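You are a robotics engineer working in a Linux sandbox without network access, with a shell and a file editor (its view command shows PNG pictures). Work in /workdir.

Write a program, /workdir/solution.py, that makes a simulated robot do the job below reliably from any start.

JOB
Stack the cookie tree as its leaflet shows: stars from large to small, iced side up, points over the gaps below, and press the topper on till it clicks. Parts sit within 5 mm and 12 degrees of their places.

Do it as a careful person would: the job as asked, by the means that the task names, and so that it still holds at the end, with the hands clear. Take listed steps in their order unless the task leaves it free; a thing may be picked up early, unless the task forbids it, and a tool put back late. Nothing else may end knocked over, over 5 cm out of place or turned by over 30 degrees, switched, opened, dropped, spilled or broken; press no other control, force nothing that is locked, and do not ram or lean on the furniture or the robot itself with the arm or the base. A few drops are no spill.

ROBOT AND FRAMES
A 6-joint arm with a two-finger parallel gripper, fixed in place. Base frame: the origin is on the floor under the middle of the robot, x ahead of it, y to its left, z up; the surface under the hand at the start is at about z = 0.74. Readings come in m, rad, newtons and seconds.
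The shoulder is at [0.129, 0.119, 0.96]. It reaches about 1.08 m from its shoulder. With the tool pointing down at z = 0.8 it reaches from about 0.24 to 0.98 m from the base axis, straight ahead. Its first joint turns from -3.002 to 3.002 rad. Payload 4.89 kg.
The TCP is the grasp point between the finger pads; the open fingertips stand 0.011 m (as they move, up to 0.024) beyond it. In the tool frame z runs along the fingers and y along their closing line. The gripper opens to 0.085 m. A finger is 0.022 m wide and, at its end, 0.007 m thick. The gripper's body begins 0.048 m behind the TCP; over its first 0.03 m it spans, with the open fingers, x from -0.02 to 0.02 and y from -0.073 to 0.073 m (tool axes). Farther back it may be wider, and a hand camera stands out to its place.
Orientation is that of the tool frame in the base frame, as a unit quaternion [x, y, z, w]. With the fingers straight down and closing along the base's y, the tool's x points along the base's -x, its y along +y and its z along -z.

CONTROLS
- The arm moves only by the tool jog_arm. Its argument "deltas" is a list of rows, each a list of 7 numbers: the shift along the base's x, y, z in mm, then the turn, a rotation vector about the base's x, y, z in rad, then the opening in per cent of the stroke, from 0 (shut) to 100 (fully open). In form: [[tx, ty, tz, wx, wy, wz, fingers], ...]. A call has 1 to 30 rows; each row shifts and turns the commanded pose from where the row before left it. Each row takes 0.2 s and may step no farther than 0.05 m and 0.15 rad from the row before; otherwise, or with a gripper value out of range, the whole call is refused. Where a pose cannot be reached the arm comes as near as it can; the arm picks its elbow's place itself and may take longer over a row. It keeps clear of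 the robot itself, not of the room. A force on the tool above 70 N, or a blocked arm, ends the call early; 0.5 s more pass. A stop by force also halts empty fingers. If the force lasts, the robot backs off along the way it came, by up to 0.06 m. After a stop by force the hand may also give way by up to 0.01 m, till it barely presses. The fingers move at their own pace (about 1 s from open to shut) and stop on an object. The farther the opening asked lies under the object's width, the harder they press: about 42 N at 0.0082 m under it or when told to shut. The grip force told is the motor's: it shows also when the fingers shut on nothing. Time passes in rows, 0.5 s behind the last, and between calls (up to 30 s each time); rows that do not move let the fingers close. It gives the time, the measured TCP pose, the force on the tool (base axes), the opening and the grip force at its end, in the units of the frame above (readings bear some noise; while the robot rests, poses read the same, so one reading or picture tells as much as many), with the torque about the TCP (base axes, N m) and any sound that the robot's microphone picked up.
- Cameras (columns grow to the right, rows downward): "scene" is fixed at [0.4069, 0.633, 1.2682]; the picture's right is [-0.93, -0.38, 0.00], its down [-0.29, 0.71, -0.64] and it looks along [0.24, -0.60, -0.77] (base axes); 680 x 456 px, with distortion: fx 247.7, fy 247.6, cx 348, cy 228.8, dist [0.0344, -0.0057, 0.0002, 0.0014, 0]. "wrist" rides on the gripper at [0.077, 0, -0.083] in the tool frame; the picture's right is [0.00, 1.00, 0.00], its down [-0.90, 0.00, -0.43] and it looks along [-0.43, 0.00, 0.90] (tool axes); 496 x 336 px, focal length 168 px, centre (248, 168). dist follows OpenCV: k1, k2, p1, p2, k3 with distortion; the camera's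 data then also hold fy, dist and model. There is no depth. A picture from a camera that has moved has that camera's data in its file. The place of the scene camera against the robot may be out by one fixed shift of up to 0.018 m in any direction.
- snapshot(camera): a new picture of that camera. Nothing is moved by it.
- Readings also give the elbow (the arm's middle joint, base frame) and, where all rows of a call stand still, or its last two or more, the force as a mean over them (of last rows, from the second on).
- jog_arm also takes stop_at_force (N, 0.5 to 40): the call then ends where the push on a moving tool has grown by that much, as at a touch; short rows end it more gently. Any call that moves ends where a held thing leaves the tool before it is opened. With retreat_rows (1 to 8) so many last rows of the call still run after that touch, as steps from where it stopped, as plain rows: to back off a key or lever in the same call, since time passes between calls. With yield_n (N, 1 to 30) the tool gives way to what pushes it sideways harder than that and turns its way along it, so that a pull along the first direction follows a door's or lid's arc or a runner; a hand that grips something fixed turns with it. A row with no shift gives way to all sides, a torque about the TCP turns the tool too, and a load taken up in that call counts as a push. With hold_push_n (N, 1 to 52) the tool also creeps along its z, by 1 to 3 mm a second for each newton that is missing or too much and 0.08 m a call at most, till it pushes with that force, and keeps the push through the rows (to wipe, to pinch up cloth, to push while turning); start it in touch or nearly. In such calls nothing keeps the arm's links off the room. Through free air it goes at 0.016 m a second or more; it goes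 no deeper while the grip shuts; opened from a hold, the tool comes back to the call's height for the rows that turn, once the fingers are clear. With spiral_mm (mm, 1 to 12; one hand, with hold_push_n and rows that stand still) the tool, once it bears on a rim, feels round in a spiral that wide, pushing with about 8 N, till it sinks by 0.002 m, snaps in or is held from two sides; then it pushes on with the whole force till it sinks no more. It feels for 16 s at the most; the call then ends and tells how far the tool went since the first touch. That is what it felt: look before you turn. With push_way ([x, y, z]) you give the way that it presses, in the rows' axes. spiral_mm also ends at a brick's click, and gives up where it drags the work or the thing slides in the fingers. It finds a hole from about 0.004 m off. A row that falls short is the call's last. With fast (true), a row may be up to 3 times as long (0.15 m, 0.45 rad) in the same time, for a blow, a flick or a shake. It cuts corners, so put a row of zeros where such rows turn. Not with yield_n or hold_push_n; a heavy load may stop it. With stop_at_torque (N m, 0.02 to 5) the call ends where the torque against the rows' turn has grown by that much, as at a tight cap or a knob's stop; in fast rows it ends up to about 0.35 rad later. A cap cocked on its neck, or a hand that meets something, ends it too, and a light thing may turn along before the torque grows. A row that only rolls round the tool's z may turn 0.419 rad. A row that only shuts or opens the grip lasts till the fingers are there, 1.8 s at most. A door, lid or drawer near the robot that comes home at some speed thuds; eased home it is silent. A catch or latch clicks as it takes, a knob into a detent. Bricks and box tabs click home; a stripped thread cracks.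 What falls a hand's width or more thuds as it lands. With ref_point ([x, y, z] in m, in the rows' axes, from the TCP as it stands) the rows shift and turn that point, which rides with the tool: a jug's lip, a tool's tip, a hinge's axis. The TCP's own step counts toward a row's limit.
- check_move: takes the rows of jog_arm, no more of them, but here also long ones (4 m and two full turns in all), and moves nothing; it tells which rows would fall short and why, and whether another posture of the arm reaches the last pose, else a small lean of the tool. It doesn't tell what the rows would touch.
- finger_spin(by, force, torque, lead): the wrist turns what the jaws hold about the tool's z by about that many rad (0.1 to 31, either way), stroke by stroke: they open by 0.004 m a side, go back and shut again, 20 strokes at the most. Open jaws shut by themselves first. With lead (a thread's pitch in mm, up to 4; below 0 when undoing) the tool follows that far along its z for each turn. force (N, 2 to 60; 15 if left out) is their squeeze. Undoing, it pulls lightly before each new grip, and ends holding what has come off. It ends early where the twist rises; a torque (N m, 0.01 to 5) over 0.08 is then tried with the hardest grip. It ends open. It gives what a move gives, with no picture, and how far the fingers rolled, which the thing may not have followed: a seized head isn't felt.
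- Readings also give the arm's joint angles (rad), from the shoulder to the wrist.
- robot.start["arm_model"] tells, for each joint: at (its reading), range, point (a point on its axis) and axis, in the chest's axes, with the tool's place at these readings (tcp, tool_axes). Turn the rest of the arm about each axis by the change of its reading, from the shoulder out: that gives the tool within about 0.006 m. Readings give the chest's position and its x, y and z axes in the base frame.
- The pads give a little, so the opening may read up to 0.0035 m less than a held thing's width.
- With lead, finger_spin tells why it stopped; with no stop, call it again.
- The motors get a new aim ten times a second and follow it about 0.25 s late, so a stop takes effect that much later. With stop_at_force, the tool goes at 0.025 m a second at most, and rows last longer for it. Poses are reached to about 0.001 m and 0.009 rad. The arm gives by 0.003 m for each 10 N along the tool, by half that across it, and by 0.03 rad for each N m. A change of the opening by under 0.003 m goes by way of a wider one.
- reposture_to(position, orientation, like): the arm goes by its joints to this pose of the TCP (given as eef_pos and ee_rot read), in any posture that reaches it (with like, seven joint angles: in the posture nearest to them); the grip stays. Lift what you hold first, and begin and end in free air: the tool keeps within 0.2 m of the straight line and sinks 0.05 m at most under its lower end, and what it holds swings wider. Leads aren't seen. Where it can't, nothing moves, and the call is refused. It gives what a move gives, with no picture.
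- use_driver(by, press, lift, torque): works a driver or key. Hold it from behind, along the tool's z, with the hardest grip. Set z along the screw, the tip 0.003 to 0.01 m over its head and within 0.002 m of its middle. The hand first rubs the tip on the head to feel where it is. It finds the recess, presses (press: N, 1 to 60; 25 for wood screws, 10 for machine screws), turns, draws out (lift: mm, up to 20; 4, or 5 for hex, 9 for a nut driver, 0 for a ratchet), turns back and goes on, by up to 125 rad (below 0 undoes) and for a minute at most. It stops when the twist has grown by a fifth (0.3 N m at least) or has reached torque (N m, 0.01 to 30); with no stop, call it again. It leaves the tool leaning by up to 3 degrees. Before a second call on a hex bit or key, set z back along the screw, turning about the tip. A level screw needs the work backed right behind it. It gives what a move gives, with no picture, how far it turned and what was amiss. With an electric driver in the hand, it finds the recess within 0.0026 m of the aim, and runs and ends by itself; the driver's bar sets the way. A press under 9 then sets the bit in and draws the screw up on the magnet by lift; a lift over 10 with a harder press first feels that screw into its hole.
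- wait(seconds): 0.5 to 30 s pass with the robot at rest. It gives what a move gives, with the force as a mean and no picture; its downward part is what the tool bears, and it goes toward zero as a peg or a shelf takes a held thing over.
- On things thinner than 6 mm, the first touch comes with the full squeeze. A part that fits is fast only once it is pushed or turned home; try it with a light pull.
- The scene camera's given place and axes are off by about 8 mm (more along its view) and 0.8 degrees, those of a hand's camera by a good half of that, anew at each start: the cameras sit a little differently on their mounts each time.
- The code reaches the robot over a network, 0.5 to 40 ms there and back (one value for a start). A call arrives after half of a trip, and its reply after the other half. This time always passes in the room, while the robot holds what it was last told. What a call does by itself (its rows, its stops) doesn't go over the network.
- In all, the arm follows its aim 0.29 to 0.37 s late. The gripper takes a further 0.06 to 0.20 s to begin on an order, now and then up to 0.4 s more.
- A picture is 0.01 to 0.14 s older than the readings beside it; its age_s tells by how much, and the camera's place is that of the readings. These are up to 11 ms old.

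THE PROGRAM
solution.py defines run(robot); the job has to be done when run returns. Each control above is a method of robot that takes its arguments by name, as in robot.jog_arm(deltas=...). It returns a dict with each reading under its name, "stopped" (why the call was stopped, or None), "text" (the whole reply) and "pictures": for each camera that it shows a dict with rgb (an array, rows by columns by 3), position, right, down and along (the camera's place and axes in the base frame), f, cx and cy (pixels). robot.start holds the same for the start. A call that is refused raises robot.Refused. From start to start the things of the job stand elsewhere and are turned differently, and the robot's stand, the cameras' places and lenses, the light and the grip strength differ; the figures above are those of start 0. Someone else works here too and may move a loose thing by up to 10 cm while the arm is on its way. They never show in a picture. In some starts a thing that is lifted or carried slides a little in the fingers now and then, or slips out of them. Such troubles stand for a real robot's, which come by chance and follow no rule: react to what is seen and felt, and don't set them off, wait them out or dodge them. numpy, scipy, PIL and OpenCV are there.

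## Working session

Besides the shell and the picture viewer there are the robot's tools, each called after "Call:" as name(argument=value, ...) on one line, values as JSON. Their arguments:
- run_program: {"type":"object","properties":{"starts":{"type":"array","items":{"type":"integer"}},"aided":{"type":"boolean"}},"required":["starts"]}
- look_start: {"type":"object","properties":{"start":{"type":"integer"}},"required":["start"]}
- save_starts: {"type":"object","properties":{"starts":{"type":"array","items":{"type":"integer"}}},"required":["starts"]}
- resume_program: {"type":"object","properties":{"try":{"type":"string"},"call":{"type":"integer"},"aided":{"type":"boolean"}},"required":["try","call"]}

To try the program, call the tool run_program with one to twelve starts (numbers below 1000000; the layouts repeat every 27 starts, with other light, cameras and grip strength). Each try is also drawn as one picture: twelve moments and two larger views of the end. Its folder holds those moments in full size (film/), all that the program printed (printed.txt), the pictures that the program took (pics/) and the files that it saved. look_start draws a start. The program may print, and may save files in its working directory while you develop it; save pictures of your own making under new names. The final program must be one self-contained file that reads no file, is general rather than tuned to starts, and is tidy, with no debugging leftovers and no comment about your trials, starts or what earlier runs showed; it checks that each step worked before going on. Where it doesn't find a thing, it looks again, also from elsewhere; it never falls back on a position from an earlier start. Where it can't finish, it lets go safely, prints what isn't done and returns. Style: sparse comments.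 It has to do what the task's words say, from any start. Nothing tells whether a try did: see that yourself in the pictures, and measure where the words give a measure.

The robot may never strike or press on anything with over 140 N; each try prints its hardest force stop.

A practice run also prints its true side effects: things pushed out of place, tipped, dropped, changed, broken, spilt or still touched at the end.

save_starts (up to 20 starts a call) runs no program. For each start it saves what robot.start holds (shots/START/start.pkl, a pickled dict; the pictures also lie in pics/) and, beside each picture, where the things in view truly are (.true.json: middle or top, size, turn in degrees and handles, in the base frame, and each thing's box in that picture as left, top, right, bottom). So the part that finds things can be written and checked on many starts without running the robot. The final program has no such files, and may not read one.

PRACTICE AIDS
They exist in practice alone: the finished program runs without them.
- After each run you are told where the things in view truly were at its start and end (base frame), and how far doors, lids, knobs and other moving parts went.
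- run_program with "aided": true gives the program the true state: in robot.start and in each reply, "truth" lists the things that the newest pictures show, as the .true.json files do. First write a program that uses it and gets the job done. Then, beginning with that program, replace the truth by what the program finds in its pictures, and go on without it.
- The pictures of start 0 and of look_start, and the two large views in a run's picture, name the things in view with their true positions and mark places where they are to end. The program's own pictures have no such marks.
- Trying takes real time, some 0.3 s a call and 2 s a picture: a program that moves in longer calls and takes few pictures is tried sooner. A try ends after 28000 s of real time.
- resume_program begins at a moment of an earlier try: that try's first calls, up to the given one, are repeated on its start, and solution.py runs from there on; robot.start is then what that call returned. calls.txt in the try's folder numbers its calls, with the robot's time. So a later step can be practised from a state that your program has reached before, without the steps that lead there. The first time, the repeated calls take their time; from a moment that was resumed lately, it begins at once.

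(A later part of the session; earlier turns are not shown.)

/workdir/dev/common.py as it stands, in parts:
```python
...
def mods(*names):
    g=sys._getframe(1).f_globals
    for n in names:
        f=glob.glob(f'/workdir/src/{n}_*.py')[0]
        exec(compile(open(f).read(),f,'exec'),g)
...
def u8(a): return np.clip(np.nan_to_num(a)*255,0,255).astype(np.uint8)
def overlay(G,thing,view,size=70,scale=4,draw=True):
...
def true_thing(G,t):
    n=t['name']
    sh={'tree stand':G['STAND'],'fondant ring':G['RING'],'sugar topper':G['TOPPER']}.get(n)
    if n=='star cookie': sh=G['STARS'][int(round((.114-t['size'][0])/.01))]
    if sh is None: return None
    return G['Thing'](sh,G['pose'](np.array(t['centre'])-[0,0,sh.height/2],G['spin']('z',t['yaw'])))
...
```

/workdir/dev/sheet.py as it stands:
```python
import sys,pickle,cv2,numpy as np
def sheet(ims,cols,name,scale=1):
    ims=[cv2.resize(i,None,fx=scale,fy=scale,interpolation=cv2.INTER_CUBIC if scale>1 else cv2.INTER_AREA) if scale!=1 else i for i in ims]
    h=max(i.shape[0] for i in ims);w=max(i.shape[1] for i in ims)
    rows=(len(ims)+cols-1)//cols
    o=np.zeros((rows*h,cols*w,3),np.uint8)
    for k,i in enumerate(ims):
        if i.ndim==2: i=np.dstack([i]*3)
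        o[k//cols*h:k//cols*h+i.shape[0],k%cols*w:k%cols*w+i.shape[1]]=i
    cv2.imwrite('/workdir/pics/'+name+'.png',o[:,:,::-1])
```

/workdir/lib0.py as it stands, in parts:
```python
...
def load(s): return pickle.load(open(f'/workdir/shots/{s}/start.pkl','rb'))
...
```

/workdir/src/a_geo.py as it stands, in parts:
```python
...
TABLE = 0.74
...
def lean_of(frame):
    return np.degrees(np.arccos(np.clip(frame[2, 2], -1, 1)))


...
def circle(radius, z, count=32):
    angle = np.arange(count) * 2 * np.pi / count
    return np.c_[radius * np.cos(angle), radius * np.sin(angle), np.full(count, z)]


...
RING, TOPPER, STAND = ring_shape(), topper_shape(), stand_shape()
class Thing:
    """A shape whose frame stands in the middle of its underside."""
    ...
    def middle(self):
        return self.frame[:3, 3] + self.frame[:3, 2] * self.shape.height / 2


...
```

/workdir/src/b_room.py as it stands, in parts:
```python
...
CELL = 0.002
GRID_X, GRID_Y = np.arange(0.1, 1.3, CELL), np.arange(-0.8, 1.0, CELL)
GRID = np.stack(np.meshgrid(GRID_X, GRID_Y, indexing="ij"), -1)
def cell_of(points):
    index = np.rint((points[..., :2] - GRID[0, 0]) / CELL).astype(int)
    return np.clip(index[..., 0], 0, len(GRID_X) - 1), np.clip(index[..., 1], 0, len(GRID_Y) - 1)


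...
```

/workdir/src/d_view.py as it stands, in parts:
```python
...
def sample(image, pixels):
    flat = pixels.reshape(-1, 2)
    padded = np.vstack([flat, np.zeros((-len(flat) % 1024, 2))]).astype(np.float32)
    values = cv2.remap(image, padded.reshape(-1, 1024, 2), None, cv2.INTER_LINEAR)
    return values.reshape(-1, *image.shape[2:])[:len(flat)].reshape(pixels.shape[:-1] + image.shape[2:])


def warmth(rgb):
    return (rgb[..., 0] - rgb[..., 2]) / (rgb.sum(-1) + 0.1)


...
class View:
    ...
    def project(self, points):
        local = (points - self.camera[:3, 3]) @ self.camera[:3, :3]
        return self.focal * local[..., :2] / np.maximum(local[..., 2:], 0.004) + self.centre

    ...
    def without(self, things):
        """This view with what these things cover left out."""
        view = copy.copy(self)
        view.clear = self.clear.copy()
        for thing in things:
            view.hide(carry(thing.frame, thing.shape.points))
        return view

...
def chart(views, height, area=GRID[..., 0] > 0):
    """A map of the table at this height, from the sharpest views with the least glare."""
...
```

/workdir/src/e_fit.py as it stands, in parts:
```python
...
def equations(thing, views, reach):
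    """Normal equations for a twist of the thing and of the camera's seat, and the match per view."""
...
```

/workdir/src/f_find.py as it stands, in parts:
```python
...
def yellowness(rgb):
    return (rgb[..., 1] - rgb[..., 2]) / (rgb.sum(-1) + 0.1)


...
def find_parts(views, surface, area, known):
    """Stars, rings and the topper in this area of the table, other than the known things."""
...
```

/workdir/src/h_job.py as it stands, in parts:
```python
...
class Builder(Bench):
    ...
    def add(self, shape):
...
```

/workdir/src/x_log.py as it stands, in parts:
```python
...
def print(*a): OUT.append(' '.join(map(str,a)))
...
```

Call:
run_program(starts=[18,19,20,21,22,23,24,25,26], aided=true)

```text
start 18: the program ran to its end; ended at 56 s after 25 calls; force stops 0; side effects: none; picture: runs/014_start18/film.png
truly, at the start (base frame, m): tree stand middle [0.6, 0.04, 0.849], turned -90.0 degrees; fondant ring middle [0.42, 0.157, 0.745], turned 142.0 degrees; star cookie middle [0.747, 0.385, 0.754], turned 57.0 degrees; fondant ring middle [0.628, 0.299, 0.753], turned -58.0 degrees; star cookie middle [0.745, -0.353, 0.752], turned 115.0 degrees; fondant ring middle [0.486, 0.176, 0.751], turned 1.0 degrees; star cookie middle [0.749, -0.097, 0.754], turned -104.0 degrees; fondant ring middle [0.727, 0.016, 0.745], turned 128.0 degrees; star cookie middle [0.687, 0.199, 0.754], turned 107.0 degrees; fondant ring middle [0.646, -0.122, 0.753], turned 81.0 degrees; star cookie middle [0.432, -0.309, 0.746], turned 148.0 degrees; fondant ring middle [0.738, -0.223, 0.753], turned 79.0 degrees; star cookie middle [0.437, 0.082, 0.746], turned -85.0 degrees; fondant ring middle [0.584, -0.131, 0.753], turned 101.0 degrees;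 star cookie middle [0.618, 0.423, 0.754], turned -34.0 degrees; fondant ring middle [0.435, -0.054, 0.745], turned 150.0 degrees
truly, at the end (base frame, m): tree stand middle [0.6, 0.04, 0.849], turned -90.0 degrees; fondant ring middle [0.42, 0.157, 0.745], turned 142.0 degrees; star cookie middle [0.747, 0.385, 0.754], turned 57.0 degrees; fondant ring middle [0.628, 0.299, 0.753], turned -58.0 degrees; star cookie middle [0.745, -0.353, 0.752], turned 115.0 degrees; fondant ring middle [0.486, 0.176, 0.751], turned 1.0 degrees; star cookie middle [0.749, -0.097, 0.754], turned -104.0 degrees; fondant ring middle [0.727, 0.016, 0.745], turned 128.0 degrees; star cookie middle [0.687, 0.199, 0.754], turned 107.0 degrees; fondant ring middle [0.646, -0.122, 0.753], turned 81.0 degrees; star cookie middle [0.432, -0.309, 0.746], turned 148.0 degrees; fondant ring middle [0.738, -0.223, 0.753], turned 79.0 degrees; star cookie middle [0.437, 0.082, 0.746], turned -85.0 degrees; fondant ring middle [0.584, -0.131, 0.753], turned 101.0 degrees; star cookie middle [0.618, 0.423, 0.754], turned -34.0 degrees; fondant ring middle [0.435, -0.054, 0.745], turned 150.0 degrees
[25 56s] END 0 cpu 16

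start 19: the program ran to its end; ended at 51 s after 25 calls; force stops 0; side effects: none; picture: runs/014_start19/film.png
truly, at the start (base frame, m): tree stand middle [0.731, 0.203, 0.849], turned -87.0 degrees; star cookie middle [0.896, 0.253, 0.75], turned -99.0 degrees; fondant ring middle [0.751, 0.611, 0.745], turned -127.0 degrees; star cookie middle [0.832, -0.187, 0.754], turned 49.0 degrees; fondant ring middle [0.581, 0.552, 0.745], turned -57.0 degrees; star cookie middle [0.79, 0.007, 0.754], turned -87.0 degrees; fondant ring middle [0.519, 0.278, 0.745], turned -115.0 degrees; star cookie middle [0.528, 0.461, 0.746], turned 100.0 degrees; fondant ring middle [0.939, 0.121, 0.745], turned -117.0 degrees; star cookie middle [0.59, -0.021, 0.754], turned -19.0 degrees; fondant ring middle [0.592, 0.231, 0.745], turned 80.0 degrees; star cookie middle [0.81, 0.438, 0.754], turned 2.0 degrees; fondant ring middle [0.566, -0.15, 0.751], turned -175.0 degrees; star cookie middle [0.932, 0.513, 0.754], turned -140.0 degrees; fondant ring middle [0.647, -0.15, 0.753], turned -34.0 degrees; star cookie middle [0.677, -0.02, 0.754], turned -78.0 degrees
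truly, at the end (base frame, m): tree stand middle [0.731, 0.203, 0.849], turned -87.0 degrees; fondant ring middle [0.935, 0.433, 0.753], turned -10.0 degrees; star cookie middle [0.896, 0.253, 0.75], turned -99.0 degrees; fondant ring middle [0.751, 0.611, 0.745], turned -127.0 degrees; star cookie middle [0.832, -0.187, 0.754], turned 49.0 degrees; fondant ring middle [0.581, 0.552, 0.745], turned -57.0 degrees; star cookie middle [0.79, 0.007, 0.754], turned -87.0 degrees; fondant ring middle [0.519, 0.278, 0.745], turned -115.0 degrees; star cookie middle [0.528, 0.461, 0.746], turned 100.0 degrees; fondant ring middle [0.939, 0.121, 0.745], turned -117.0 degrees; star cookie middle [0.59, -0.021, 0.754], turned -19.0 degrees; fondant ring middle [0.592, 0.231, 0.745], turned 80.0 degrees; star cookie middle [0.81, 0.438, 0.754], turned 2.0 degrees; fondant ring middle [0.566, -0.15, 0.751], turned -175.0 degrees; star cookie middle [0.932, 0.513, 0.754], turned -140.0 degrees; fondant ring middle [0.647, -0.15, 0.753], turned -34.0 degrees
[25 51s] END 0 cpu 9

start 20: the program ran to its end; ended at 54 s after 25 calls; force stops 0; side effects: none; picture: runs/014_start20/film.png
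truly, at the start (base frame, m): tree stand middle [0.569, 0.181, 0.849], turned -93.0 degrees; fondant ring middle [0.58, 0.448, 0.753], turned 82.0 degrees; star cookie middle [0.794, 0.574, 0.754], turned -118.0 degrees; fondant ring middle [0.59, 0.334, 0.753], turned 132.0 degrees; star cookie middle [0.409, -0.023, 0.746], turned -99.0 degrees; fondant ring middle [0.455, 0.441, 0.745], turned -127.0 degrees; star cookie middle [0.657, 0.007, 0.754], turned 158.0 degrees; fondant ring middle [0.738, 0.217, 0.745], turned -19.0 degrees; star cookie middle [0.724, 0.409, 0.754], turned -133.0 degrees; fondant ring middle [0.685, 0.255, 0.745], turned 153.0 degrees; star cookie middle [0.817, -0.132, 0.751], turned 140.0 degrees; fondant ring middle [0.541, -0.081, 0.753], turned 69.0 degrees; star cookie middle [0.661, 0.645, 0.746], turned 158.0 degrees; fondant ring middle [0.734, 0.124, 0.745], turned -106.0 degrees; star cookie middle [0.403, 0.515, 0.746], turned 75.0 degrees; fondant ring middle [0.599, -0.132, 0.753], turned -158.0 degrees
truly, at the end (base frame, m): tree stand middle [0.569, 0.181, 0.849], turned -93.0 degrees; fondant ring middle [0.58, 0.448, 0.753], turned 82.0 degrees; star cookie middle [0.794, 0.574, 0.754], turned -118.0 degrees; fondant ring middle [0.59, 0.334, 0.753], turned 132.0 degrees; star cookie middle [0.409, -0.023, 0.746], turned -99.0 degrees; fondant ring middle [0.455, 0.441, 0.745], turned -127.0 degrees; star cookie middle [0.657, 0.007, 0.754], turned 158.0 degrees; fondant ring middle [0.738, 0.217, 0.745], turned -19.0 degrees; star cookie middle [0.724, 0.409, 0.754], turned -133.0 degrees; fondant ring middle [0.685, 0.255, 0.745], turned 153.0 degrees; star cookie middle [0.817, -0.132, 0.751], turned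 140.0 degrees; fondant ring middle [0.541, -0.081, 0.753], turned 69.0 degrees; star cookie middle [0.661, 0.645, 0.746], turned 158.0 degrees; fondant ring middle [0.734, 0.124, 0.745], turned -106.0 degrees; star cookie middle [0.403, 0.515, 0.746], turned 75.0 degrees; fondant ring middle [0.599, -0.132, 0.753], turned -158.0 degrees
[25 54s] END 0 cpu 14

start 21: the program ran to its end; ended at 55 s after 25 calls; force stops 0; side effects: none; picture: runs/014_start21/film.png
truly, at the start (base frame, m): tree stand middle [0.68, 0.1, 0.849], turned -86.0 degrees; fondant ring middle [0.835, 0.375, 0.753], turned 94.0 degrees; star cookie middle [0.938, 0.421, 0.751], turned -7.0 degrees; fondant ring middle [0.469, 0.322, 0.745], turned -171.0 degrees; star cookie middle [0.933, -0.277, 0.751], turned -172.0 degrees; fondant ring middle [0.871, 0.17, 0.745], turned 62.0 degrees; star cookie middle [0.817, -0.063, 0.754], turned 58.0 degrees; fondant ring middle [0.607, 0.245, 0.75], turned 110.0 degrees; star cookie middle [0.843, 0.283, 0.754], turned -11.0 degrees; fondant ring middle [0.548, -0.041, 0.745], turned -63.0 degrees; star cookie middle [0.725, -0.24, 0.754], turned 9.0 degrees; fondant ring middle [0.826, 0.078, 0.745], turned 30.0 degrees; star cookie middle [0.738, 0.256, 0.754], turned -150.0 degrees; fondant ring middle [0.637, -0.275, 0.753], turned 57.0 degrees; star cookie middle [0.745, 0.38, 0.754], turned -85.0 degrees; fondant ring middle [0.544, -0.165, 0.745], turned 115.0 degrees
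truly, at the end (base frame, m): tree stand middle [0.68, 0.1, 0.849], turned -86.0 degrees; fondant ring middle [0.835, 0.375, 0.753], turned 94.0 degrees; star cookie middle [0.938, 0.421, 0.751], turned -7.0 degrees; fondant ring middle [0.469, 0.322, 0.745], turned -171.0 degrees; star cookie middle [0.933, -0.277, 0.751], turned -172.0 degrees; fondant ring middle [0.871, 0.17, 0.745], turned 62.0 degrees; star cookie middle [0.817, -0.063, 0.754], turned 58.0 degrees; fondant ring middle [0.607, 0.245, 0.75], turned 110.0 degrees; star cookie middle [0.843, 0.283, 0.754], turned -11.0 degrees; fondant ring middle [0.548, -0.041, 0.745], turned -63.0 degrees; star cookie middle [0.725, -0.24, 0.754], turned 9.0 degrees; fondant ring middle [0.826, 0.078, 0.745], turned 30.0 degrees; star cookie middle [0.738, 0.256, 0.754], turned -150.0 degrees; fondant ring middle [0.637, -0.275, 0.753], turned 57.0 degrees; star cookie middle [0.745, 0.38, 0.754], turned -85.0 degrees; fondant ring middle [0.544, -0.165, 0.745], turned 115.0 degrees
[25 54s] END 0 cpu 13

start 22: the program ran to its end; ended at 53 s after 25 calls; force stops 0; side effects: none; picture: runs/014_start22/film.png
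truly, at the start (base frame, m): tree stand middle [0.681, 0.047, 0.849], turned -84.0 degrees; fondant ring middle [0.868, 0.49, 0.745], turned 84.0 degrees; star cookie middle [0.869, 0.347, 0.754], turned 134.0 degrees; fondant ring middle [0.816, 0.086, 0.745], turned 152.0 degrees; star cookie middle [0.912, -0.265, 0.754], turned 149.0 degrees; fondant ring middle [0.598, 0.194, 0.75], turned 155.0 degrees; star cookie middle [0.866, -0.037, 0.75], turned 83.0 degrees; fondant ring middle [0.552, 0.371, 0.745], turned 144.0 degrees; star cookie middle [0.835, 0.21, 0.754], turned -14.0 degrees; fondant ring middle [0.78, -0.105, 0.753], turned 39.0 degrees; star cookie middle [0.675, -0.294, 0.754], turned -27.0 degrees; fondant ring middle [0.78, -0.419, 0.745], turned -89.0 degrees; star cookie middle [0.529, -0.054, 0.746], turned 113.0 degrees; fondant ring middle [0.664, -0.158, 0.753], turned -20.0 degrees; star cookie middle [0.715, 0.254, 0.754], turned -48.0 degrees; fondant ring middle [0.609, -0.135, 0.75], turned 84.0 degrees
truly, at the end (base frame, m): tree stand middle [0.681, 0.047, 0.849], turned -84.0 degrees; fondant ring middle [0.868, 0.49, 0.745], turned 84.0 degrees; star cookie middle [0.869, 0.347, 0.754], turned 134.0 degrees; fondant ring middle [0.816, 0.086, 0.745], turned 152.0 degrees; star cookie middle [0.912, -0.265, 0.754], turned 149.0 degrees; fondant ring middle [0.598, 0.194, 0.75], turned 155.0 degrees; star cookie middle [0.866, -0.037, 0.75], turned 83.0 degrees; fondant ring middle [0.552, 0.371, 0.745], turned 144.0 degrees; star cookie middle [0.835, 0.21, 0.754], turned -14.0 degrees; fondant ring middle [0.78, -0.105, 0.753], turned 39.0 degrees; star cookie middle [0.675, -0.294, 0.754], turned -27.0 degrees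; fondant ring middle [0.78, -0.419, 0.745], turned -89.0 degrees; star cookie middle [0.529, -0.054, 0.746], turned 113.0 degrees; fondant ring middle [0.664, -0.158, 0.753], turned -20.0 degrees; star cookie middle [0.715, 0.254, 0.754], turned -48.0 degrees; fondant ring middle [0.609, -0.135, 0.75], turned 84.0 degrees
[25 53s] END 0 cpu 12

start 23: the program ran to its end; ended at 52 s after 25 calls; force stops 0; side effects: none; picture: runs/014_start23/film.png
truly, at the start (base frame, m): tree stand middle [0.7, 0.24, 0.849], turned -90.0 degrees; fondant ring middle [0.717, 0.485, 0.753], turned -54.0 degrees; star cookie middle [0.859, 0.629, 0.753], turned 122.0 degrees; fondant ring middle [0.538, 0.478, 0.745], turned 45.0 degrees; star cookie middle [0.847, -0.11, 0.754], turned 94.0 degrees; fondant ring middle [0.897, 0.369, 0.753], turned 163.0 degrees; star cookie middle [0.711, -0.171, 0.751], turned -173.0 degrees; fondant ring middle [0.799, 0.392, 0.753], turned -16.0 degrees; star cookie middle [0.509, 0.278, 0.746], turned -147.0 degrees; fondant ring middle [0.672, 0.137, 0.75], turned -12.0 degrees; star cookie middle [0.469, 0.016, 0.746], turned 154.0 degrees; fondant ring middle [0.58, 0.122, 0.745], turned -147.0 degrees; star cookie middle [0.808, 0.487, 0.754], turned 97.0 degrees; fondant ring middle [0.813, 0.202, 0.745], turned 98.0 degrees; star cookie middle [0.665, 0.594, 0.754], turned -15.0 degrees; fondant ring middle [0.631, -0.006, 0.753], turned -1.0 degrees
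truly, at the end (base frame, m): tree stand middle [0.7, 0.24, 0.849], turned -90.0 degrees; fondant ring middle [0.717, 0.485, 0.753], turned -54.0 degrees; star cookie middle [0.859, 0.629, 0.753], turned 122.0 degrees; fondant ring middle [0.538, 0.478, 0.745], turned 45.0 degrees; star cookie middle [0.847, -0.11, 0.754], turned 94.0 degrees; fondant ring middle [0.897, 0.369, 0.753], turned 163.0 degrees; star cookie middle [0.711, -0.171, 0.751], turned -173.0 degrees; fondant ring middle [0.799, 0.392, 0.753], turned -16.0 degrees; star cookie middle [0.509, 0.278, 0.746], turned -147.0 degrees; fondant ring middle [0.672, 0.137, 0.75], turned -12.0 degrees; star cookie middle [0.469, 0.016, 0.746], turned 154.0 degrees; fondant ring middle [0.58, 0.122, 0.745], turned -147.0 degrees; star cookie middle [0.808, 0.487, 0.754], turned 97.0 degrees; fondant ring middle [0.813, 0.202, 0.745], turned 98.0 degrees; star cookie middle [0.665, 0.594, 0.754], turned -15.0 degrees; fondant ring middle [0.631, -0.006, 0.753], turned -1.0 degrees
[25 52s] END 0 cpu 12

start 24: the program ran to its end; ended at 52 s after 25 calls; force stops 0; side effects: none; picture: runs/014_start24/film.png
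truly, at the start (base frame, m): tree stand middle [0.713, 0.183, 0.849], turned -90.0 degrees; fondant ring middle [0.662, 0.31, 0.753], turned 15.0 degrees; star cookie middle [0.792, 0.548, 0.754], turned 24.0 degrees; fondant ring middle [0.599, 0.554, 0.751], turned 57.0 degrees; star cookie middle [0.832, -0.184, 0.754], turned -75.0 degrees; fondant ring middle [0.832, 0.239, 0.745], turned -50.0 degrees; star cookie middle [0.846, 0.04, 0.754], turned 100.0 degrees; fondant ring middle [0.595, 0.118, 0.745], turned -29.0 degrees; star cookie middle [0.779, 0.37, 0.754], turned 168.0 degrees; fondant ring middle [0.692, -0.246, 0.745], turned -86.0 degrees; star cookie middle [0.717, -0.139, 0.754], turned 11.0 degrees; fondant ring middle [0.566, 0.247, 0.745], turned 60.0 degrees; star cookie middle [0.65, 0.397, 0.754], turned -173.0 degrees; fondant ring middle [0.6, -0.108, 0.753], turned -154.0 degrees; star cookie middle [0.492, 0.275, 0.746], turned 41.0 degrees; fondant ring middle [0.677, 0.031, 0.753], turned -79.0 degrees
truly, at the end (base frame, m): tree stand middle [0.713, 0.183, 0.849], turned -90.0 degrees; fondant ring middle [0.662, 0.31, 0.753], turned 15.0 degrees; star cookie middle [0.792, 0.548, 0.754], turned 24.0 degrees; fondant ring middle [0.599, 0.554, 0.751], turned 57.0 degrees; star cookie middle [0.832, -0.184, 0.754], turned -75.0 degrees; fondant ring middle [0.832, 0.239, 0.745], turned -50.0 degrees; star cookie middle [0.846, 0.04, 0.754], turned 100.0 degrees; fondant ring middle [0.595, 0.118, 0.745], turned -29.0 degrees; star cookie middle [0.779, 0.37, 0.754], turned 168.0 degrees; fondant ring middle [0.692, -0.246, 0.745], turned -86.0 degrees; star cookie middle [0.717, -0.139, 0.754], turned 11.0 degrees; fondant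 ring middle [0.566, 0.247, 0.745], turned 60.0 degrees; star cookie middle [0.65, 0.397, 0.754], turned -173.0 degrees; fondant ring middle [0.6, -0.108, 0.753], turned -154.0 degrees; star cookie middle [0.492, 0.275, 0.746], turned 41.0 degrees; fondant ring middle [0.677, 0.031, 0.753], turned -79.0 degrees
[25 52s] END 0 cpu 12

start 25: the program ran to its end; ended at 56 s after 25 calls; force stops 0; side effects: none; picture: runs/014_start25/film.png
truly, at the start (base frame, m): tree stand middle [0.796, 0.099, 0.849], turned -87.0 degrees; fondant ring middle [0.838, 0.464, 0.753], turned 86.0 degrees; star cookie middle [0.995, 0.464, 0.754], turned -62.0 degrees; fondant ring middle [0.625, 0.034, 0.745], turned 127.0 degrees; star cookie middle [0.957, -0.3, 0.753], turned -100.0 degrees; fondant ring middle [0.887, 0.463, 0.753], turned 155.0 degrees; star cookie middle [0.952, -0.114, 0.754], turned -40.0 degrees; fondant ring middle [0.776, 0.271, 0.753], turned -161.0 degrees; star cookie middle [0.954, 0.056, 0.746], turned -77.0 degrees; fondant ring middle [0.67, 0.21, 0.745], turned 96.0 degrees; star cookie middle [0.825, -0.24, 0.754], turned 9.0 degrees; fondant ring middle [0.574, -0.222, 0.745], turned 120.0 degrees; star cookie middle [0.71, 0.435, 0.754], turned -42.0 degrees; fondant ring middle [0.614, -0.112, 0.745], turned 5.0 degrees; star cookie middle [0.529, 0.184, 0.746], turned -41.0 degrees; fondant ring middle [0.606, -0.296, 0.745], turned 98.0 degrees
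truly, at the end (base frame, m): tree stand middle [0.796, 0.099, 0.849], turned -87.0 degrees; fondant ring middle [0.838, 0.464, 0.753], turned 86.0 degrees; star cookie middle [0.995, 0.464, 0.754], turned -62.0 degrees; fondant ring middle [0.625, 0.034, 0.745], turned 127.0 degrees; star cookie middle [0.957, -0.3, 0.753], turned -100.0 degrees; fondant ring middle [0.887, 0.463, 0.753], turned 155.0 degrees; star cookie middle [0.952, -0.114, 0.754], turned -40.0 degrees; fondant ring middle [0.776, 0.271, 0.753], turned -161.0 degrees; star cookie middle [0.954, 0.056, 0.746], turned -77.0 degrees; fondant ring middle [0.67, 0.21, 0.745], turned 96.0 degrees; star cookie middle [0.825, -0.24, 0.754], turned 9.0 degrees; fondant ring middle [0.574, -0.222, 0.745], turned 120.0 degrees; star cookie middle [0.71, 0.435, 0.754], turned -42.0 degrees; fondant ring middle [0.614, -0.112, 0.745], turned 5.0 degrees; star cookie middle [0.529, 0.184, 0.746], turned -41.0 degrees; fondant ring middle [0.606, -0.296, 0.745], turned 98.0 degrees
[25 56s] END 0 cpu 16

start 26: the program ran to its end; ended at 54 s after 25 calls; force stops 0; side effects: none; picture: runs/014_start26/film.png
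truly, at the start (base frame, m): tree stand middle [0.752, 0.171, 0.849], turned -90.0 degrees; fondant ring middle [0.606, 0.623, 0.745], turned -82.0 degrees; star cookie middle [0.979, 0.48, 0.752], turned 167.0 degrees; fondant ring middle [0.662, 0.292, 0.751], turned 172.0 degrees; star cookie middle [0.96, -0.141, 0.753], turned -177.0 degrees; fondant ring middle [0.927, 0.162, 0.745], turned -162.0 degrees; star cookie middle [0.88, 0.015, 0.754], turned -37.0 degrees; fondant ring middle [0.694, 0.448, 0.753], turned -6.0 degrees; star cookie middle [0.82, 0.523, 0.754], turned 94.0 degrees; fondant ring middle [0.564, 0.02, 0.745], turned -11.0 degrees; star cookie middle [0.724, -0.187, 0.754], turned 95.0 degrees; fondant ring middle [0.651, -0.188, 0.751], turned -131.0 degrees; star cookie middle [0.764, 0.378, 0.754], turned -36.0 degrees; fondant ring middle [0.677, -0.006, 0.753], turned -70.0 degrees; star cookie middle [0.572, 0.381, 0.746], turned 5.0 degrees; fondant ring middle [0.55, -0.039, 0.745], turned 99.0 degrees
truly, at the end (base frame, m): tree stand middle [0.752, 0.171, 0.849], turned -90.0 degrees; fondant ring middle [0.606, 0.623, 0.745], turned -82.0 degrees; star cookie middle [0.979, 0.48, 0.752], turned 167.0 degrees; fondant ring middle [0.662, 0.292, 0.751], turned 172.0 degrees; star cookie middle [0.96, -0.141, 0.753], turned -177.0 degrees; fondant ring middle [0.927, 0.162, 0.745], turned -162.0 degrees; star cookie middle [0.88, 0.015, 0.754], turned -37.0 degrees; fondant ring middle [0.694, 0.448, 0.753], turned -6.0 degrees; star cookie middle [0.82, 0.523, 0.754], turned 94.0 degrees; fondant ring middle [0.564, 0.02, 0.745], turned -11.0 degrees; star cookie middle [0.724, -0.187, 0.754], turned 95.0 degrees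; fondant ring middle [0.651, -0.188, 0.751], turned -131.0 degrees; star cookie middle [0.764, 0.378, 0.754], turned -36.0 degrees; fondant ring middle [0.677, -0.006, 0.753], turned -70.0 degrees; star cookie middle [0.572, 0.381, 0.746], turned 5.0 degrees; fondant ring middle [0.55, -0.039, 0.745], turned 99.0 degrees
[25 54s] END 0 cpu 13
```

```bash
cd /workdir && mkdir -p surveys && for s in $(seq 0 26); do cp runs/01[234]_start$s/D.pkl surveys/$s.pkl; done; cat > dev/t10.py <<'E'
from common import *
mods('a'); G=globals()
for s in range(27):
    D=pickle.load(open(f'surveys/{s}.pkl','rb')); F=D['first']
    T={}
    moved=''
    last=None
    for p in D['pics']:
        for t in p['truth'] or []:
            if t['name']=='tree stand':
                if last and np.linalg.norm(np.subtract(last,t['centre']))>.002: moved+=' standmoved@%d(%s)'%(p['n'],p['stage'][-1:] )
                last=t['centre']
            if t['name'] in('fondant ring','star cookie','sugar topper'):
                key=(t['name'],round(t['size'][0],3) if t['name']=='star cookie' else 0,round(t['centre'][0],2),round(t['centre'][1],2)); T[key]=t
    T=list(T.values()); miss=[];errs=[];used=set()
    for t in T:
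        th=true_thing(G,t); c=np.array(t['centre'])
        nm={'fondant ring':'ring','sugar topper':'topper'}.get(t['name']) or '%.0f mm star'%(2000*th.shape.radius)
        d=[(np.linalg.norm((f[:3,3]+f[:3,2]*th.shape.height/2-c)[:2]),i) for i,(n,f) in enumerate(F['parts']) if n==nm]
        if d and min(d)[0]<.008: errs.append(min(d)[0]); used.add(min(d)[1])
        else: miss.append((nm,t['centre'],t['tilt']))
    extra=[(n,f[:3,3].round(3).tolist()) for i,(n,f) in enumerate(F['parts']) if i not in used]
    print(s,len(T),len(F['parts']),'err %.1f/%.1f'%(1000*np.mean(errs),1000*max(errs)),'stand %.1f'%(1000*np.linalg.norm(F['stand'][:2,3]-last[:2])),'miss',miss,'extra',extra,moved)
E
python3 dev/t10.py
```

```text
0 15 17 err 0.9/1.3 stand 0.6 miss [] extra [('44 mm star', [0.897, 0.216, 0.741]), ('topper', [0.604, 0.025, 0.742])] 
1 15 17 err 1.1/2.0 stand 1.3 miss [] extra [('44 mm star', [0.79, -0.104, 0.749]), ('topper', [0.623, 0.02, 0.742])] 
2 15 17 err 0.4/1.0 stand 0.1 miss [] extra [('44 mm star', [0.482, 0.17, 0.741]), ('topper', [0.782, 0.18, 0.741])] 
3 15 15 err 1.0/1.8 stand 1.2 miss [('74 mm star', [0.589, -0.178, 0.751], 8), ('ring', [0.836, -0.073, 0.751], 35)] extra [('44 mm star', [0.578, 0.068, 0.75]), ('topper', [0.672, 0.067, 0.75])] 
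4 15 17 err 0.6/1.1 stand 0.8 miss [] extra [('44 mm star', [0.696, -0.276, 0.74]), ('topper', [0.578, -0.038, 0.756])] 
5 15 13 err 5.9/7.3 stand 52.1 miss [('ring', [0.812, 0.457, 0.753], 0), ('ring', [0.756, 0.256, 0.745], 0), ('ring', [0.666, 0.069, 0.753], 0)] extra [('topper', [0.539, -0.23, 0.741])]  standmoved@8(['survey'])
6 16 13 err 0.7/1.8 stand 0.7 miss [('84 mm star', [0.867, 0.178, 0.746], 0), ('64 mm star', [0.9, 0.278, 0.751], 9), ('ring', [0.885, 0.027, 0.753], 0), ('44 mm star', [0.952, -0.1, 0.754], 0)] extra [('topper', [0.688, -0.036, 0.75])] 
7 15 16 err 1.0/1.5 stand 0.9 miss [('ring', [0.773, 0.313, 0.745], 0)] extra [('44 mm star', [0.609, -0.213, 0.74]), ('topper', [0.745, 0.031, 0.749])] 
8 15 17 err 1.0/2.2 stand 1.0 miss [] extra [('44 mm star', [0.414, -0.11, 0.741]), ('topper', [0.588, -0.214, 0.75])] 
9 15 17 err 0.5/1.3 stand 0.4 miss [] extra [('44 mm star', [0.546, -0.339, 0.741]), ('topper', [0.805, 0.099, 0.741])] 
10 15 18 err 1.0/1.3 stand 0.3 miss [] extra [('44 mm star', [0.429, 0.228, 0.741]), ('ring', [0.659, 0.521, 0.75]), ('topper', [0.579, -0.015, 0.75])] 
11 15 17 err 1.3/1.9 stand 0.8 miss [] extra [('44 mm star', [0.783, 0.071, 0.739]), ('topper', [0.581, -0.142, 0.75])] 
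12 15 17 err 0.9/1.4 stand 1.2 miss [] extra [('44 mm star', [0.593, 0.177, 0.741]), ('topper', [0.574, -0.153, 0.742])] 
13 16 15 err 5.0/6.5 stand 46.6 miss [('ring', [0.466, -0.269, 0.745], 0), ('ring', [0.488, 0.012, 0.745], 0)] extra [('topper', [0.685, -0.415, 0.741])]  standmoved@8(['survey'])
14 15 10 err 4.0/5.4 stand 28.3 miss [('ring', [0.765, 0.327, 0.753], 0), ('ring', [0.628, 0.02, 0.753], 0), ('ring', [0.559, 0.088, 0.745], 0), ('64 mm star', [0.826, 0.154, 0.746], 0), ('54 mm star', [0.461, 0.415, 0.746], 0), ('ring', [0.536, -0.058, 0.745], 0)] extra [('topper', [0.747, -0.121, 0.753])]  standmoved@8(['survey'])
15 15 17 err 0.7/1.5 stand 0.6 miss [] extra [('44 mm star', [0.752, 0.186, 0.741]), ('topper', [0.749, 0.116, 0.741])] 
16 15 17 err 0.4/0.9 stand 0.4 miss [] extra [('44 mm star', [0.442, -0.185, 0.741]), ('topper', [0.707, 0.016, 0.742])] 
17 15 15 err 0.6/1.3 stand 0.3 miss [] extra [] 
18 15 15 err 0.6/1.0 stand 0.6 miss [('74 mm star', [0.432, -0.309, 0.746], 0)] extra [('44 mm star', [0.595, -0.075, 0.749])] 
19 17 17 err 0.7/1.2 stand 0.2 miss [] extra [] 
20 15 16 err 0.6/1.0 stand 0.1 miss [] extra [('44 mm star', [0.412, 0.307, 0.742])] 
21 15 15 err 0.7/1.5 stand 1.0 miss [('ring', [0.544, -0.165, 0.745], 0)] extra [('topper', [0.759, -0.344, 0.742])] 
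22 15 17 err 0.9/1.4 stand 0.8 miss [] extra [('44 mm star', [0.88, 0.098, 0.741]), ('topper', [0.706, -0.111, 0.75])] 
23 15 16 err 0.4/0.9 stand 0.4 miss [] extra [('44 mm star', [0.883, 0.234, 0.74])] 
24 15 17 err 0.6/1.0 stand 0.1 miss [] extra [('44 mm star', [0.752, -0.046, 0.75]), ('topper', [0.896, 0.13, 0.742])] 
25 15 16 err 0.5/0.9 stand 0.7 miss [('84 mm star', [0.954, 0.056, 0.746], 0)] extra [('44 mm star', [0.808, -0.093, 0.75]), ('topper', [0.72, -0.214, 0.751])] 
26 15 17 err 0.6/1.4 stand 0.6 miss [] extra [('44 mm star', [0.652, -0.1, 0.747]), ('topper', [0.617, 0.226, 0.742])] 
```

```bash
cd /workdir && cat > dev/t11.py <<'E'
from common import *
mods('a'); G=globals()
for s in (5,13,14):
    D=pickle.load(open(f'surveys/{s}.pkl','rb'))
    for p in D['pics'][:6]:
        st=[t['centre'] for t in p['truth'] if t['name']=='tree stand']
        print(s,p['n'],p['reply']['time_s'],np.round(p['reply']['eef_pos'],3),p['reply']['contact_force'],st)
E
python3 dev/t11.py
cat >> dev/common.py <<'E'
def load(G,path):
    D=pickle.load(open(path,'rb'))
    eye=G['Eye'].__new__(G['Eye']); eye.gain,eye.offset,eye.seat=D['eye']
    for p in D['pics']:
        pic=dict(p['pic']); pic['rgb']=cv2.imdecode(pic['rgb'],cv2.IMREAD_COLOR); p['pic']=pic
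        p['view']=G['View'](eye,pic,p['reply']['width'])
    return D,eye
E
cat > dev/t12.py <<'E'
from common import *
mods('a','b','d','e','f'); G=globals()
ims=[]
for s in map(int,sys.argv[1:]):
    D,eye=load(G,f'surveys/{s}.pkl'); F=D['first']
    V=[p['view'].without([Thing(STAND,F['stand'])]) for p in D['pics'][1:]]
    rgb,sh=chart(V,TABLE+.016)
    im=u8(rgb*1.1); im[~F['area']]//=2; im=im.copy()
    for n,f in F['parts']:
        c=cell_of(f[:3,3]); cv2.circle(im,(int(c[1]),int(c[0])),3,(255,0,0),-1)
    y0=int((F['stand'][1,3]-.66-GRID_Y[0])/CELL)
    ims.append(im[60:520,max(y0,0):y0+660][::-1,::-1])
sheet(ims,2,'s6')
E
python3 dev/t12.py 3 6 17 18 20 21
```

```text
5 2 2.5 [0.548 0.148 1.1  ] [0.3, 0.0, 0.1] [[0.641, 0.181, 0.849]]
5 4 6.4 [0.49  0.536 0.989] [-0.4, 0.3, -0.1] [[0.641, 0.181, 0.849]]
5 6 9.3 [0.75  0.494 0.992] [-0.3, -0.4, 0.5] [[0.641, 0.181, 0.849]]
5 8 12.1 [0.741 0.252 0.988] [-0.5, 0.7, 0.7] [[0.602, 0.212, 0.849]]
5 10 15.6 [ 0.75  -0.123  0.989] [-0.1, -0.4, 0.5] [[0.602, 0.212, 0.849]]
5 12 18.6 [ 0.49  -0.205  0.991] [-0.4, 0.1, 1.2] [[0.602, 0.212, 0.849]]
13 2 2.1 [0.55  0.15  1.101] [-0.7, -0.8, -0.2] [[0.635, 0.044, 0.849]]
13 4 5.4 [0.484 0.406 0.989] [0.0, -0.2, -0.3] [[0.635, 0.044, 0.849]]
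13 6 8.3 [0.742 0.365 0.99 ] [0.7, 0.1, -0.1] [[0.635, 0.044, 0.849]]
13 8 11.1 [0.733 0.127 0.99 ] [0.7, 0.0, 0.4] [[0.634, 0.092, 0.849]]
13 10 14.8 [ 0.741 -0.253  0.989] [0.6, -0.6, -0.3] [[0.634, 0.092, 0.849]]
13 12 17.8 [ 0.482 -0.334  0.992] [-0.2, 0.5, 0.7] [[0.634, 0.092, 0.849]]
14 2 1.9 [0.55  0.151 1.1  ] [-0.2, -0.2, -0.9] [[0.682, 0.143, 0.849]]
14 4 5.7 [0.531 0.498 0.992] [0.5, -0.2, 0.0] [[0.682, 0.143, 0.849]]
14 6 8.6 [0.796 0.459 0.988] [0.0, 0.5, -0.3] [[0.682, 0.143, 0.849]]
14 8 11.4 [0.781 0.218 0.991] [1.0, -1.0, 0.4] [[0.653, 0.139, 0.849]]
14 10 14.9 [ 0.793 -0.161  0.991] [0.1, 0.1, 0.6] [[0.653, 0.139, 0.849]]
14 12 17.9 [ 0.534 -0.244  0.99 ] [0.3, -0.3, -0.8] [[0.653, 0.139, 0.849]]
```

View /workdir/pics/s6.png

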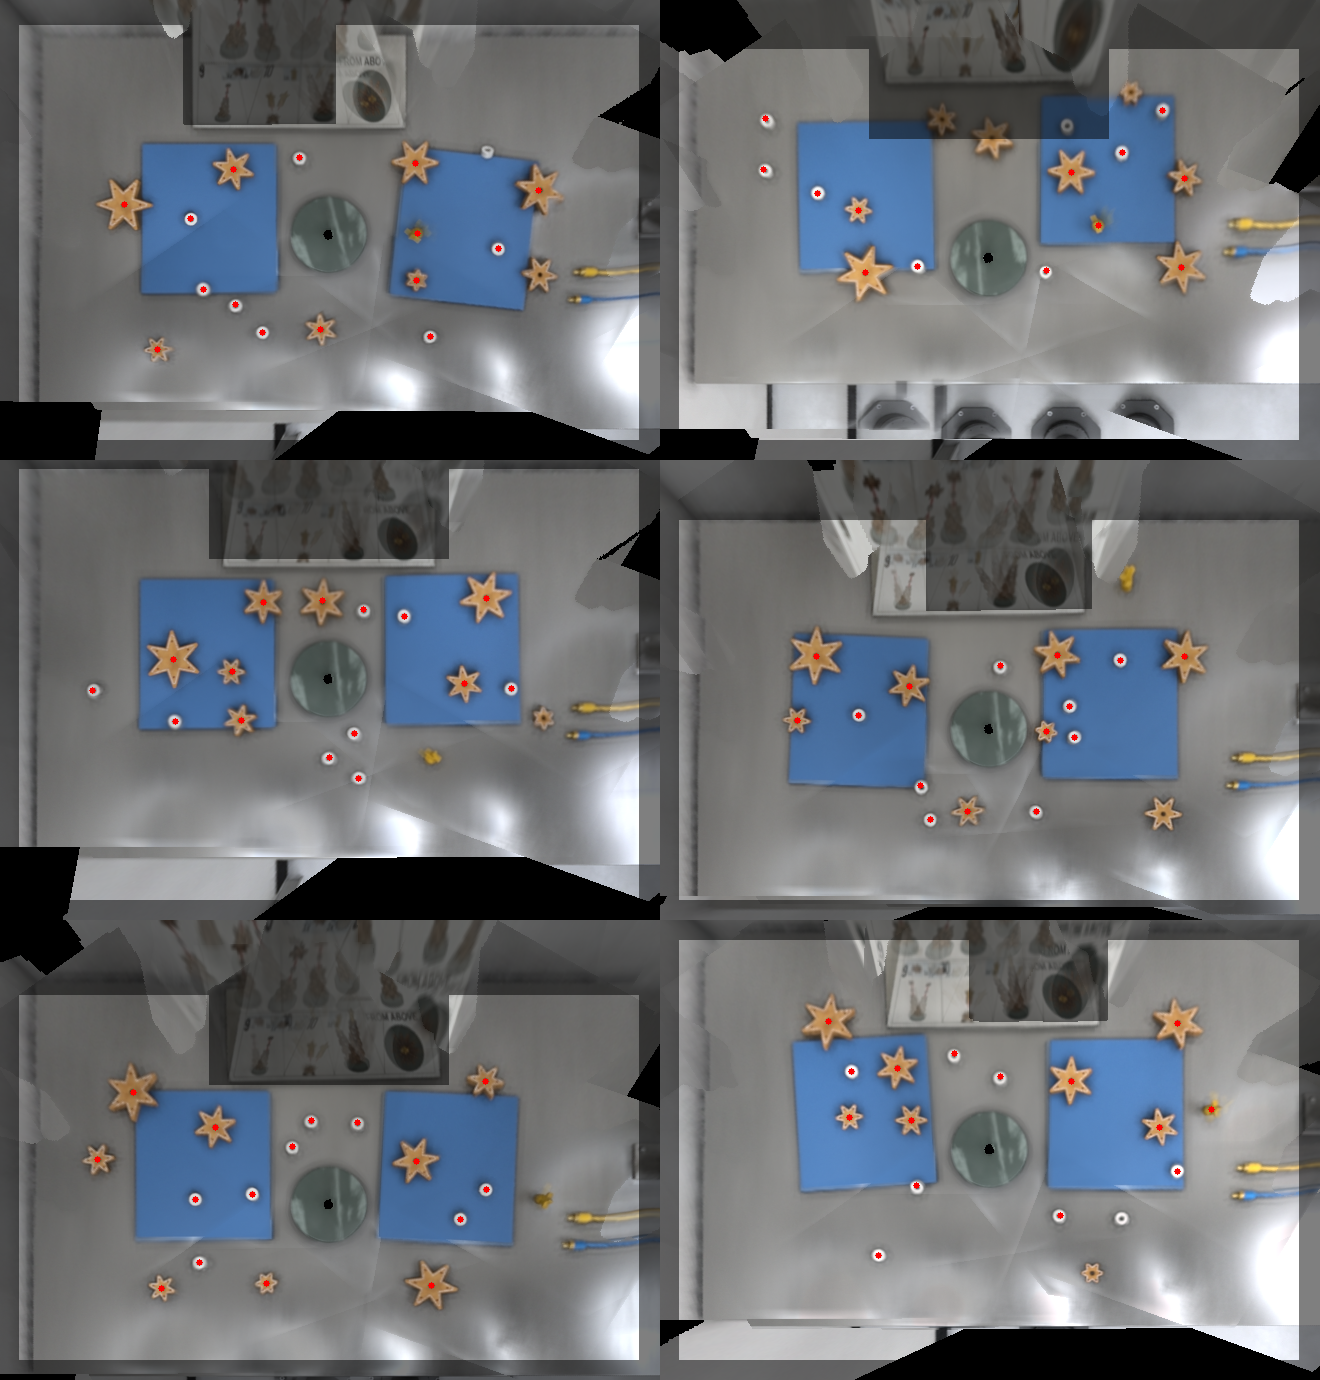

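```bash
cd /workdir && cat > dev/t13.py <<'E'
from common import *
mods('a','b','d','e','f'); G=globals()
ims=[]
_real=is_real
def is_real(thing,match,views):
    r=_real(thing,match,views)
    if not r and (match>.2): 
        col=np.median([sample(view.rgb, view.project(thing.middle + circle(0.007, 0, 12))) for view in views], (0, 1))
        print('   no',thing.shape.kind,int(thing.shape.radius*2000),thing.middle.round(3),'l%.0f q%.2f'%(lean_of(thing.frame),match),'w%.2f y%.2f'%(warmth(col),yellowness(col)),['%.2f'%m for m in equations(thing,views,1)[2][:,1]])
        if match>.3: ims.append(np.hstack([overlay(G,thing,v,60,3) for v in (views+views)[:2]]))
    return r
for s in map(int,sys.argv[1:]):
    D,eye=load(G,f'surveys/{s}.pkl'); F=D['first']; print(s)
    V=[p['view'].without([Thing(STAND,F['stand'])]) for p in D['pics'][1:]]
    off=np.linalg.norm(GRID-F['stand'][:2,3],axis=2)>.02
    P=find_parts(V,F['surface'],F['area']&off,[]); print('  ',len(P))
sheet(ims,4,'s6')
E
python3 dev/t13.py 3 17 18 20 21 23
```

```text
3
   no ring 24 [ 0.836 -0.074  0.752] l32 q0.68 w-0.01 y-0.01 ['0.84', '0.69', '0.67', '0.57']
   no ring 24 [ 0.284 -0.275  0.745] l46 q0.20 w-0.01 y-0.00 ['0.21']
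   no ring 24 [0.845 0.073 0.749] l40 q0.37 w0.15 y0.07 ['0.29', '0.49', '0.32', '0.42']
   no ring 24 [1.071 0.534 0.747] l32 q0.23 w0.00 y0.00 ['0.29', '0.20', '0.08', '0.31']
   no topper 34 [ 0.597 -0.286  0.749] l93 q0.35 w0.25 y0.18 ['0.39', '0.31', '0.32', '0.48']
   16
17
   no star 44 [ 0.624 -0.191  0.746] l12 q0.34 w0.17 y0.08 ['0.36', '0.34', '0.33', '0.32']
   no ring 24 [0.503 0.18  0.747] l6 q0.55 w-0.00 y-0.00 ['0.70', '0.55', '0.42', '0.60']
   no ring 24 [ 0.888 -0.096  0.751] l28 q0.29 w0.14 y0.06 ['0.34', '0.22', '0.26', '0.32']
   no ring 24 [0.623 0.434 0.754] l39 q0.34 w0.17 y0.09 ['0.37', '0.22', '0.36', '0.38']
   no ring 24 [0.709 0.567 0.755] l39 q0.28 w-0.06 y-0.07 ['0.22', '0.42', '0.25', '0.35']
   no ring 24 [ 0.899 -0.068  0.751] l20 q0.42 w0.08 y0.02 ['0.31', '0.36', '0.51', '0.46']
   no ring 24 [ 0.826 -0.077  0.757] l17 q0.34 w-0.15 y-0.10 ['0.34', '0.29', '0.37', '0.35']
   no ring 24 [ 0.842 -0.05   0.756] l39 q0.35 w0.01 y-0.01 ['0.36', '0.26', '0.40', '0.31']
   no ring 24 [0.372 0.83  0.745] l34 q0.32 w0.00 y0.00 ['0.32']
   no topper 34 [0.544 0.036 0.764] l4 q0.45 w0.32 y0.23 ['0.35', '0.39', '0.52', '0.52']
   14
18
   no star 74 [ 0.432 -0.309  0.746] l6 q0.38 w0.22 y0.12 ['0.42', '0.42', '0.37', '0.29']
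   no star 74 [ 0.432 -0.309  0.746] l6 q0.38 w0.22 y0.12 ['0.42', '0.42', '0.37', '0.29']
   no star 74 [ 0.432 -0.309  0.746] l6 q0.38 w0.22 y0.12 ['0.42', '0.42', '0.37', '0.29']
   no star 74 [ 0.432 -0.309  0.746] l6 q0.38 w0.22 y0.12 ['0.42', '0.42', '0.37', '0.29']
   no star 74 [ 0.432 -0.309  0.746] l6 q0.38 w0.22 y0.12 ['0.42', '0.42', '0.37', '0.29']
   no ring 24 [ 0.61  -0.062  0.751] l34 q0.28 w0.03 y0.02 ['0.23', '0.36', '0.25', '0.28']
   no ring 24 [ 0.419 -0.287  0.746] l26 q0.37 w0.06 y0.02 ['0.34', '0.29', '0.41', '0.45']
   no ring 24 [ 0.582 -0.091  0.755] l42 q0.28 w-0.09 y-0.06 ['0.26', '0.26', '0.26', '0.45']
   no ring 24 [0.951 0.269 0.744] l31 q0.23 w0.01 y0.01 ['0.23', '0.24']
   no ring 24 [ 0.496 -0.453  0.746] l40 q0.40 w0.11 y0.06 ['0.40', '0.45', '0.39', '0.35']
   no ring 24 [ 0.446 -0.286  0.749] l33 q0.39 w0.08 y0.04 ['0.32', '0.35', '0.37', '0.53']
   no ring 24 [ 0.741 -0.385  0.745] l35 q0.40 w0.16 y0.08 ['0.31', '0.50', '0.44', '0.42']
   no ring 24 [0.484 0.191 0.747] l44 q0.26 w-0.04 y-0.04 ['0.24', '0.26', '0.26', '0.33']
   no topper 34 [ 0.544 -0.486  0.752] l99 q0.43 w0.28 y0.21 ['0.45', '0.31', '0.54']
   no topper 34 [ 0.898 -0.238  0.765] l3 q0.63 w0.27 y0.19 ['0.61', '0.64', '0.59']
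   15
20
   no ring 24 [0.418 0.526 0.746] l43 q0.49 w0.16 y0.09 ['0.43', '0.48', '0.47', '0.62']
   no ring 24 [0.403 0.29  0.746] l48 q0.39 w0.05 y0.02 ['0.34', '0.39', '0.39', '0.43']
   no ring 24 [0.422 0.513 0.743] l48 q0.43 w0.11 y0.06 ['0.50', '0.46', '0.41', '0.30']
   no ring 24 [0.429 0.308 0.747] l50 q0.44 w0.13 y0.07 ['0.49', '0.46', '0.39', '0.39']
   no ring 24 [ 0.629 -0.434  0.744] l32 q0.46 w0.01 y0.00 ['0.56', '0.42', '0.29']
   no ring 24 [0.405 0.32  0.747] l44 q0.39 w0.17 y0.08 ['0.37', '0.46', '0.39', '0.39']
   no ring 24 [0.421 0.321 0.746] l45 q0.38 w0.13 y0.08 ['0.35', '0.43', '0.32', '0.43']
   no ring 24 [0.422 0.292 0.747] l41 q0.35 w0.11 y0.05 ['0.40', '0.24', '0.41', '0.42']
   no topper 34 [ 0.544 -0.337  0.752] l97 q0.42 w0.28 y0.21 ['0.50', '0.31', '0.49', '0.38']
   no topper 34 [ 0.579 -0.246  0.765] l3 q0.66 w0.29 y0.19 ['0.74', '0.68', '0.63', '0.55']
   16
21
   no star 44 [ 0.433 -0.105  0.746] l8 q0.40 w0.20 y0.11 ['0.46', '0.52', '0.27', '0.32']
   no ring 24 [ 0.544 -0.164  0.747] l6 q0.52 w0.01 y0.00 ['0.70', '0.67', '0.40', '0.31']
   no ring 24 [0.765 0.384 0.752] l33 q0.36 w0.09 y0.03 ['0.29', '0.37', '0.39', '0.43']
   no ring 24 [0.755 0.399 0.751] l40 q0.39 w0.11 y0.05 ['0.32', '0.33', '0.40', '0.50']
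   no ring 24 [0.757 0.361 0.755] l44 q0.32 w-0.11 y-0.08 ['0.33', '0.39', '0.21', '0.34']
   no ring 24 [0.733 0.399 0.75 ] l36 q0.33 w-0.04 y-0.04 ['0.31', '0.41', '0.23', '0.41']
   no ring 24 [ 0.838 -0.077  0.755] l32 q0.27 w0.18 y0.09 ['0.26', '0.23', '0.35', '0.33']
   no ring 24 [ 0.325 -0.064  0.747] l49 q0.26 w-0.01 y-0.01 ['0.26', '0.26']
   no ring 24 [0.736 0.36  0.752] l36 q0.34 w-0.15 y-0.09 ['0.25', '0.33', '0.36', '0.48']
   no topper 34 [ 0.644 -0.436  0.752] l98 q0.38 w0.26 y0.19 ['0.42', '0.28', '0.52', '0.19']
   15
23
   no ring 24 [0.668 0.611 0.752] l48 q0.52 w0.19 y0.12 ['0.53', '0.52', '0.49', '0.54']
   no ring 24 [ 0.877 -0.105  0.756] l12 q0.43 w0.09 y0.06 ['0.39', '0.37', '0.35', '0.56']
   no ring 24 [0.828 0.491 0.753] l39 q0.46 w0.17 y0.09 ['0.41', '0.46', '0.42', '0.62']
   no ring 24 [ 0.816 -0.11   0.753] l31 q0.41 w-0.06 y-0.06 ['0.34', '0.44', '0.42', '0.42']
   no ring 24 [ 0.868 -0.134  0.75 ] l33 q0.46 w0.21 y0.12 ['0.51', '0.52', '0.34', '0.40']
   no ring 24 [0.884 0.251 0.746] l11 q0.50 w0.13 y0.07 ['0.47', '0.46', '0.51', '0.55']
   no ring 24 [0.823 0.47  0.75 ] l25 q0.38 w-0.06 y-0.07 ['0.28', '0.40', '0.39', '0.49']
   no topper 34 [ 0.645 -0.284  0.752] l96 q0.43 w0.27 y0.20 ['0.44', '0.32', '0.54', '0.37']
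   no topper 34 [0.834 0.159 0.75 ] l94 q0.47 w0.37 y0.27 ['0.50', '0.43', '0.38', '0.60']
   16
```

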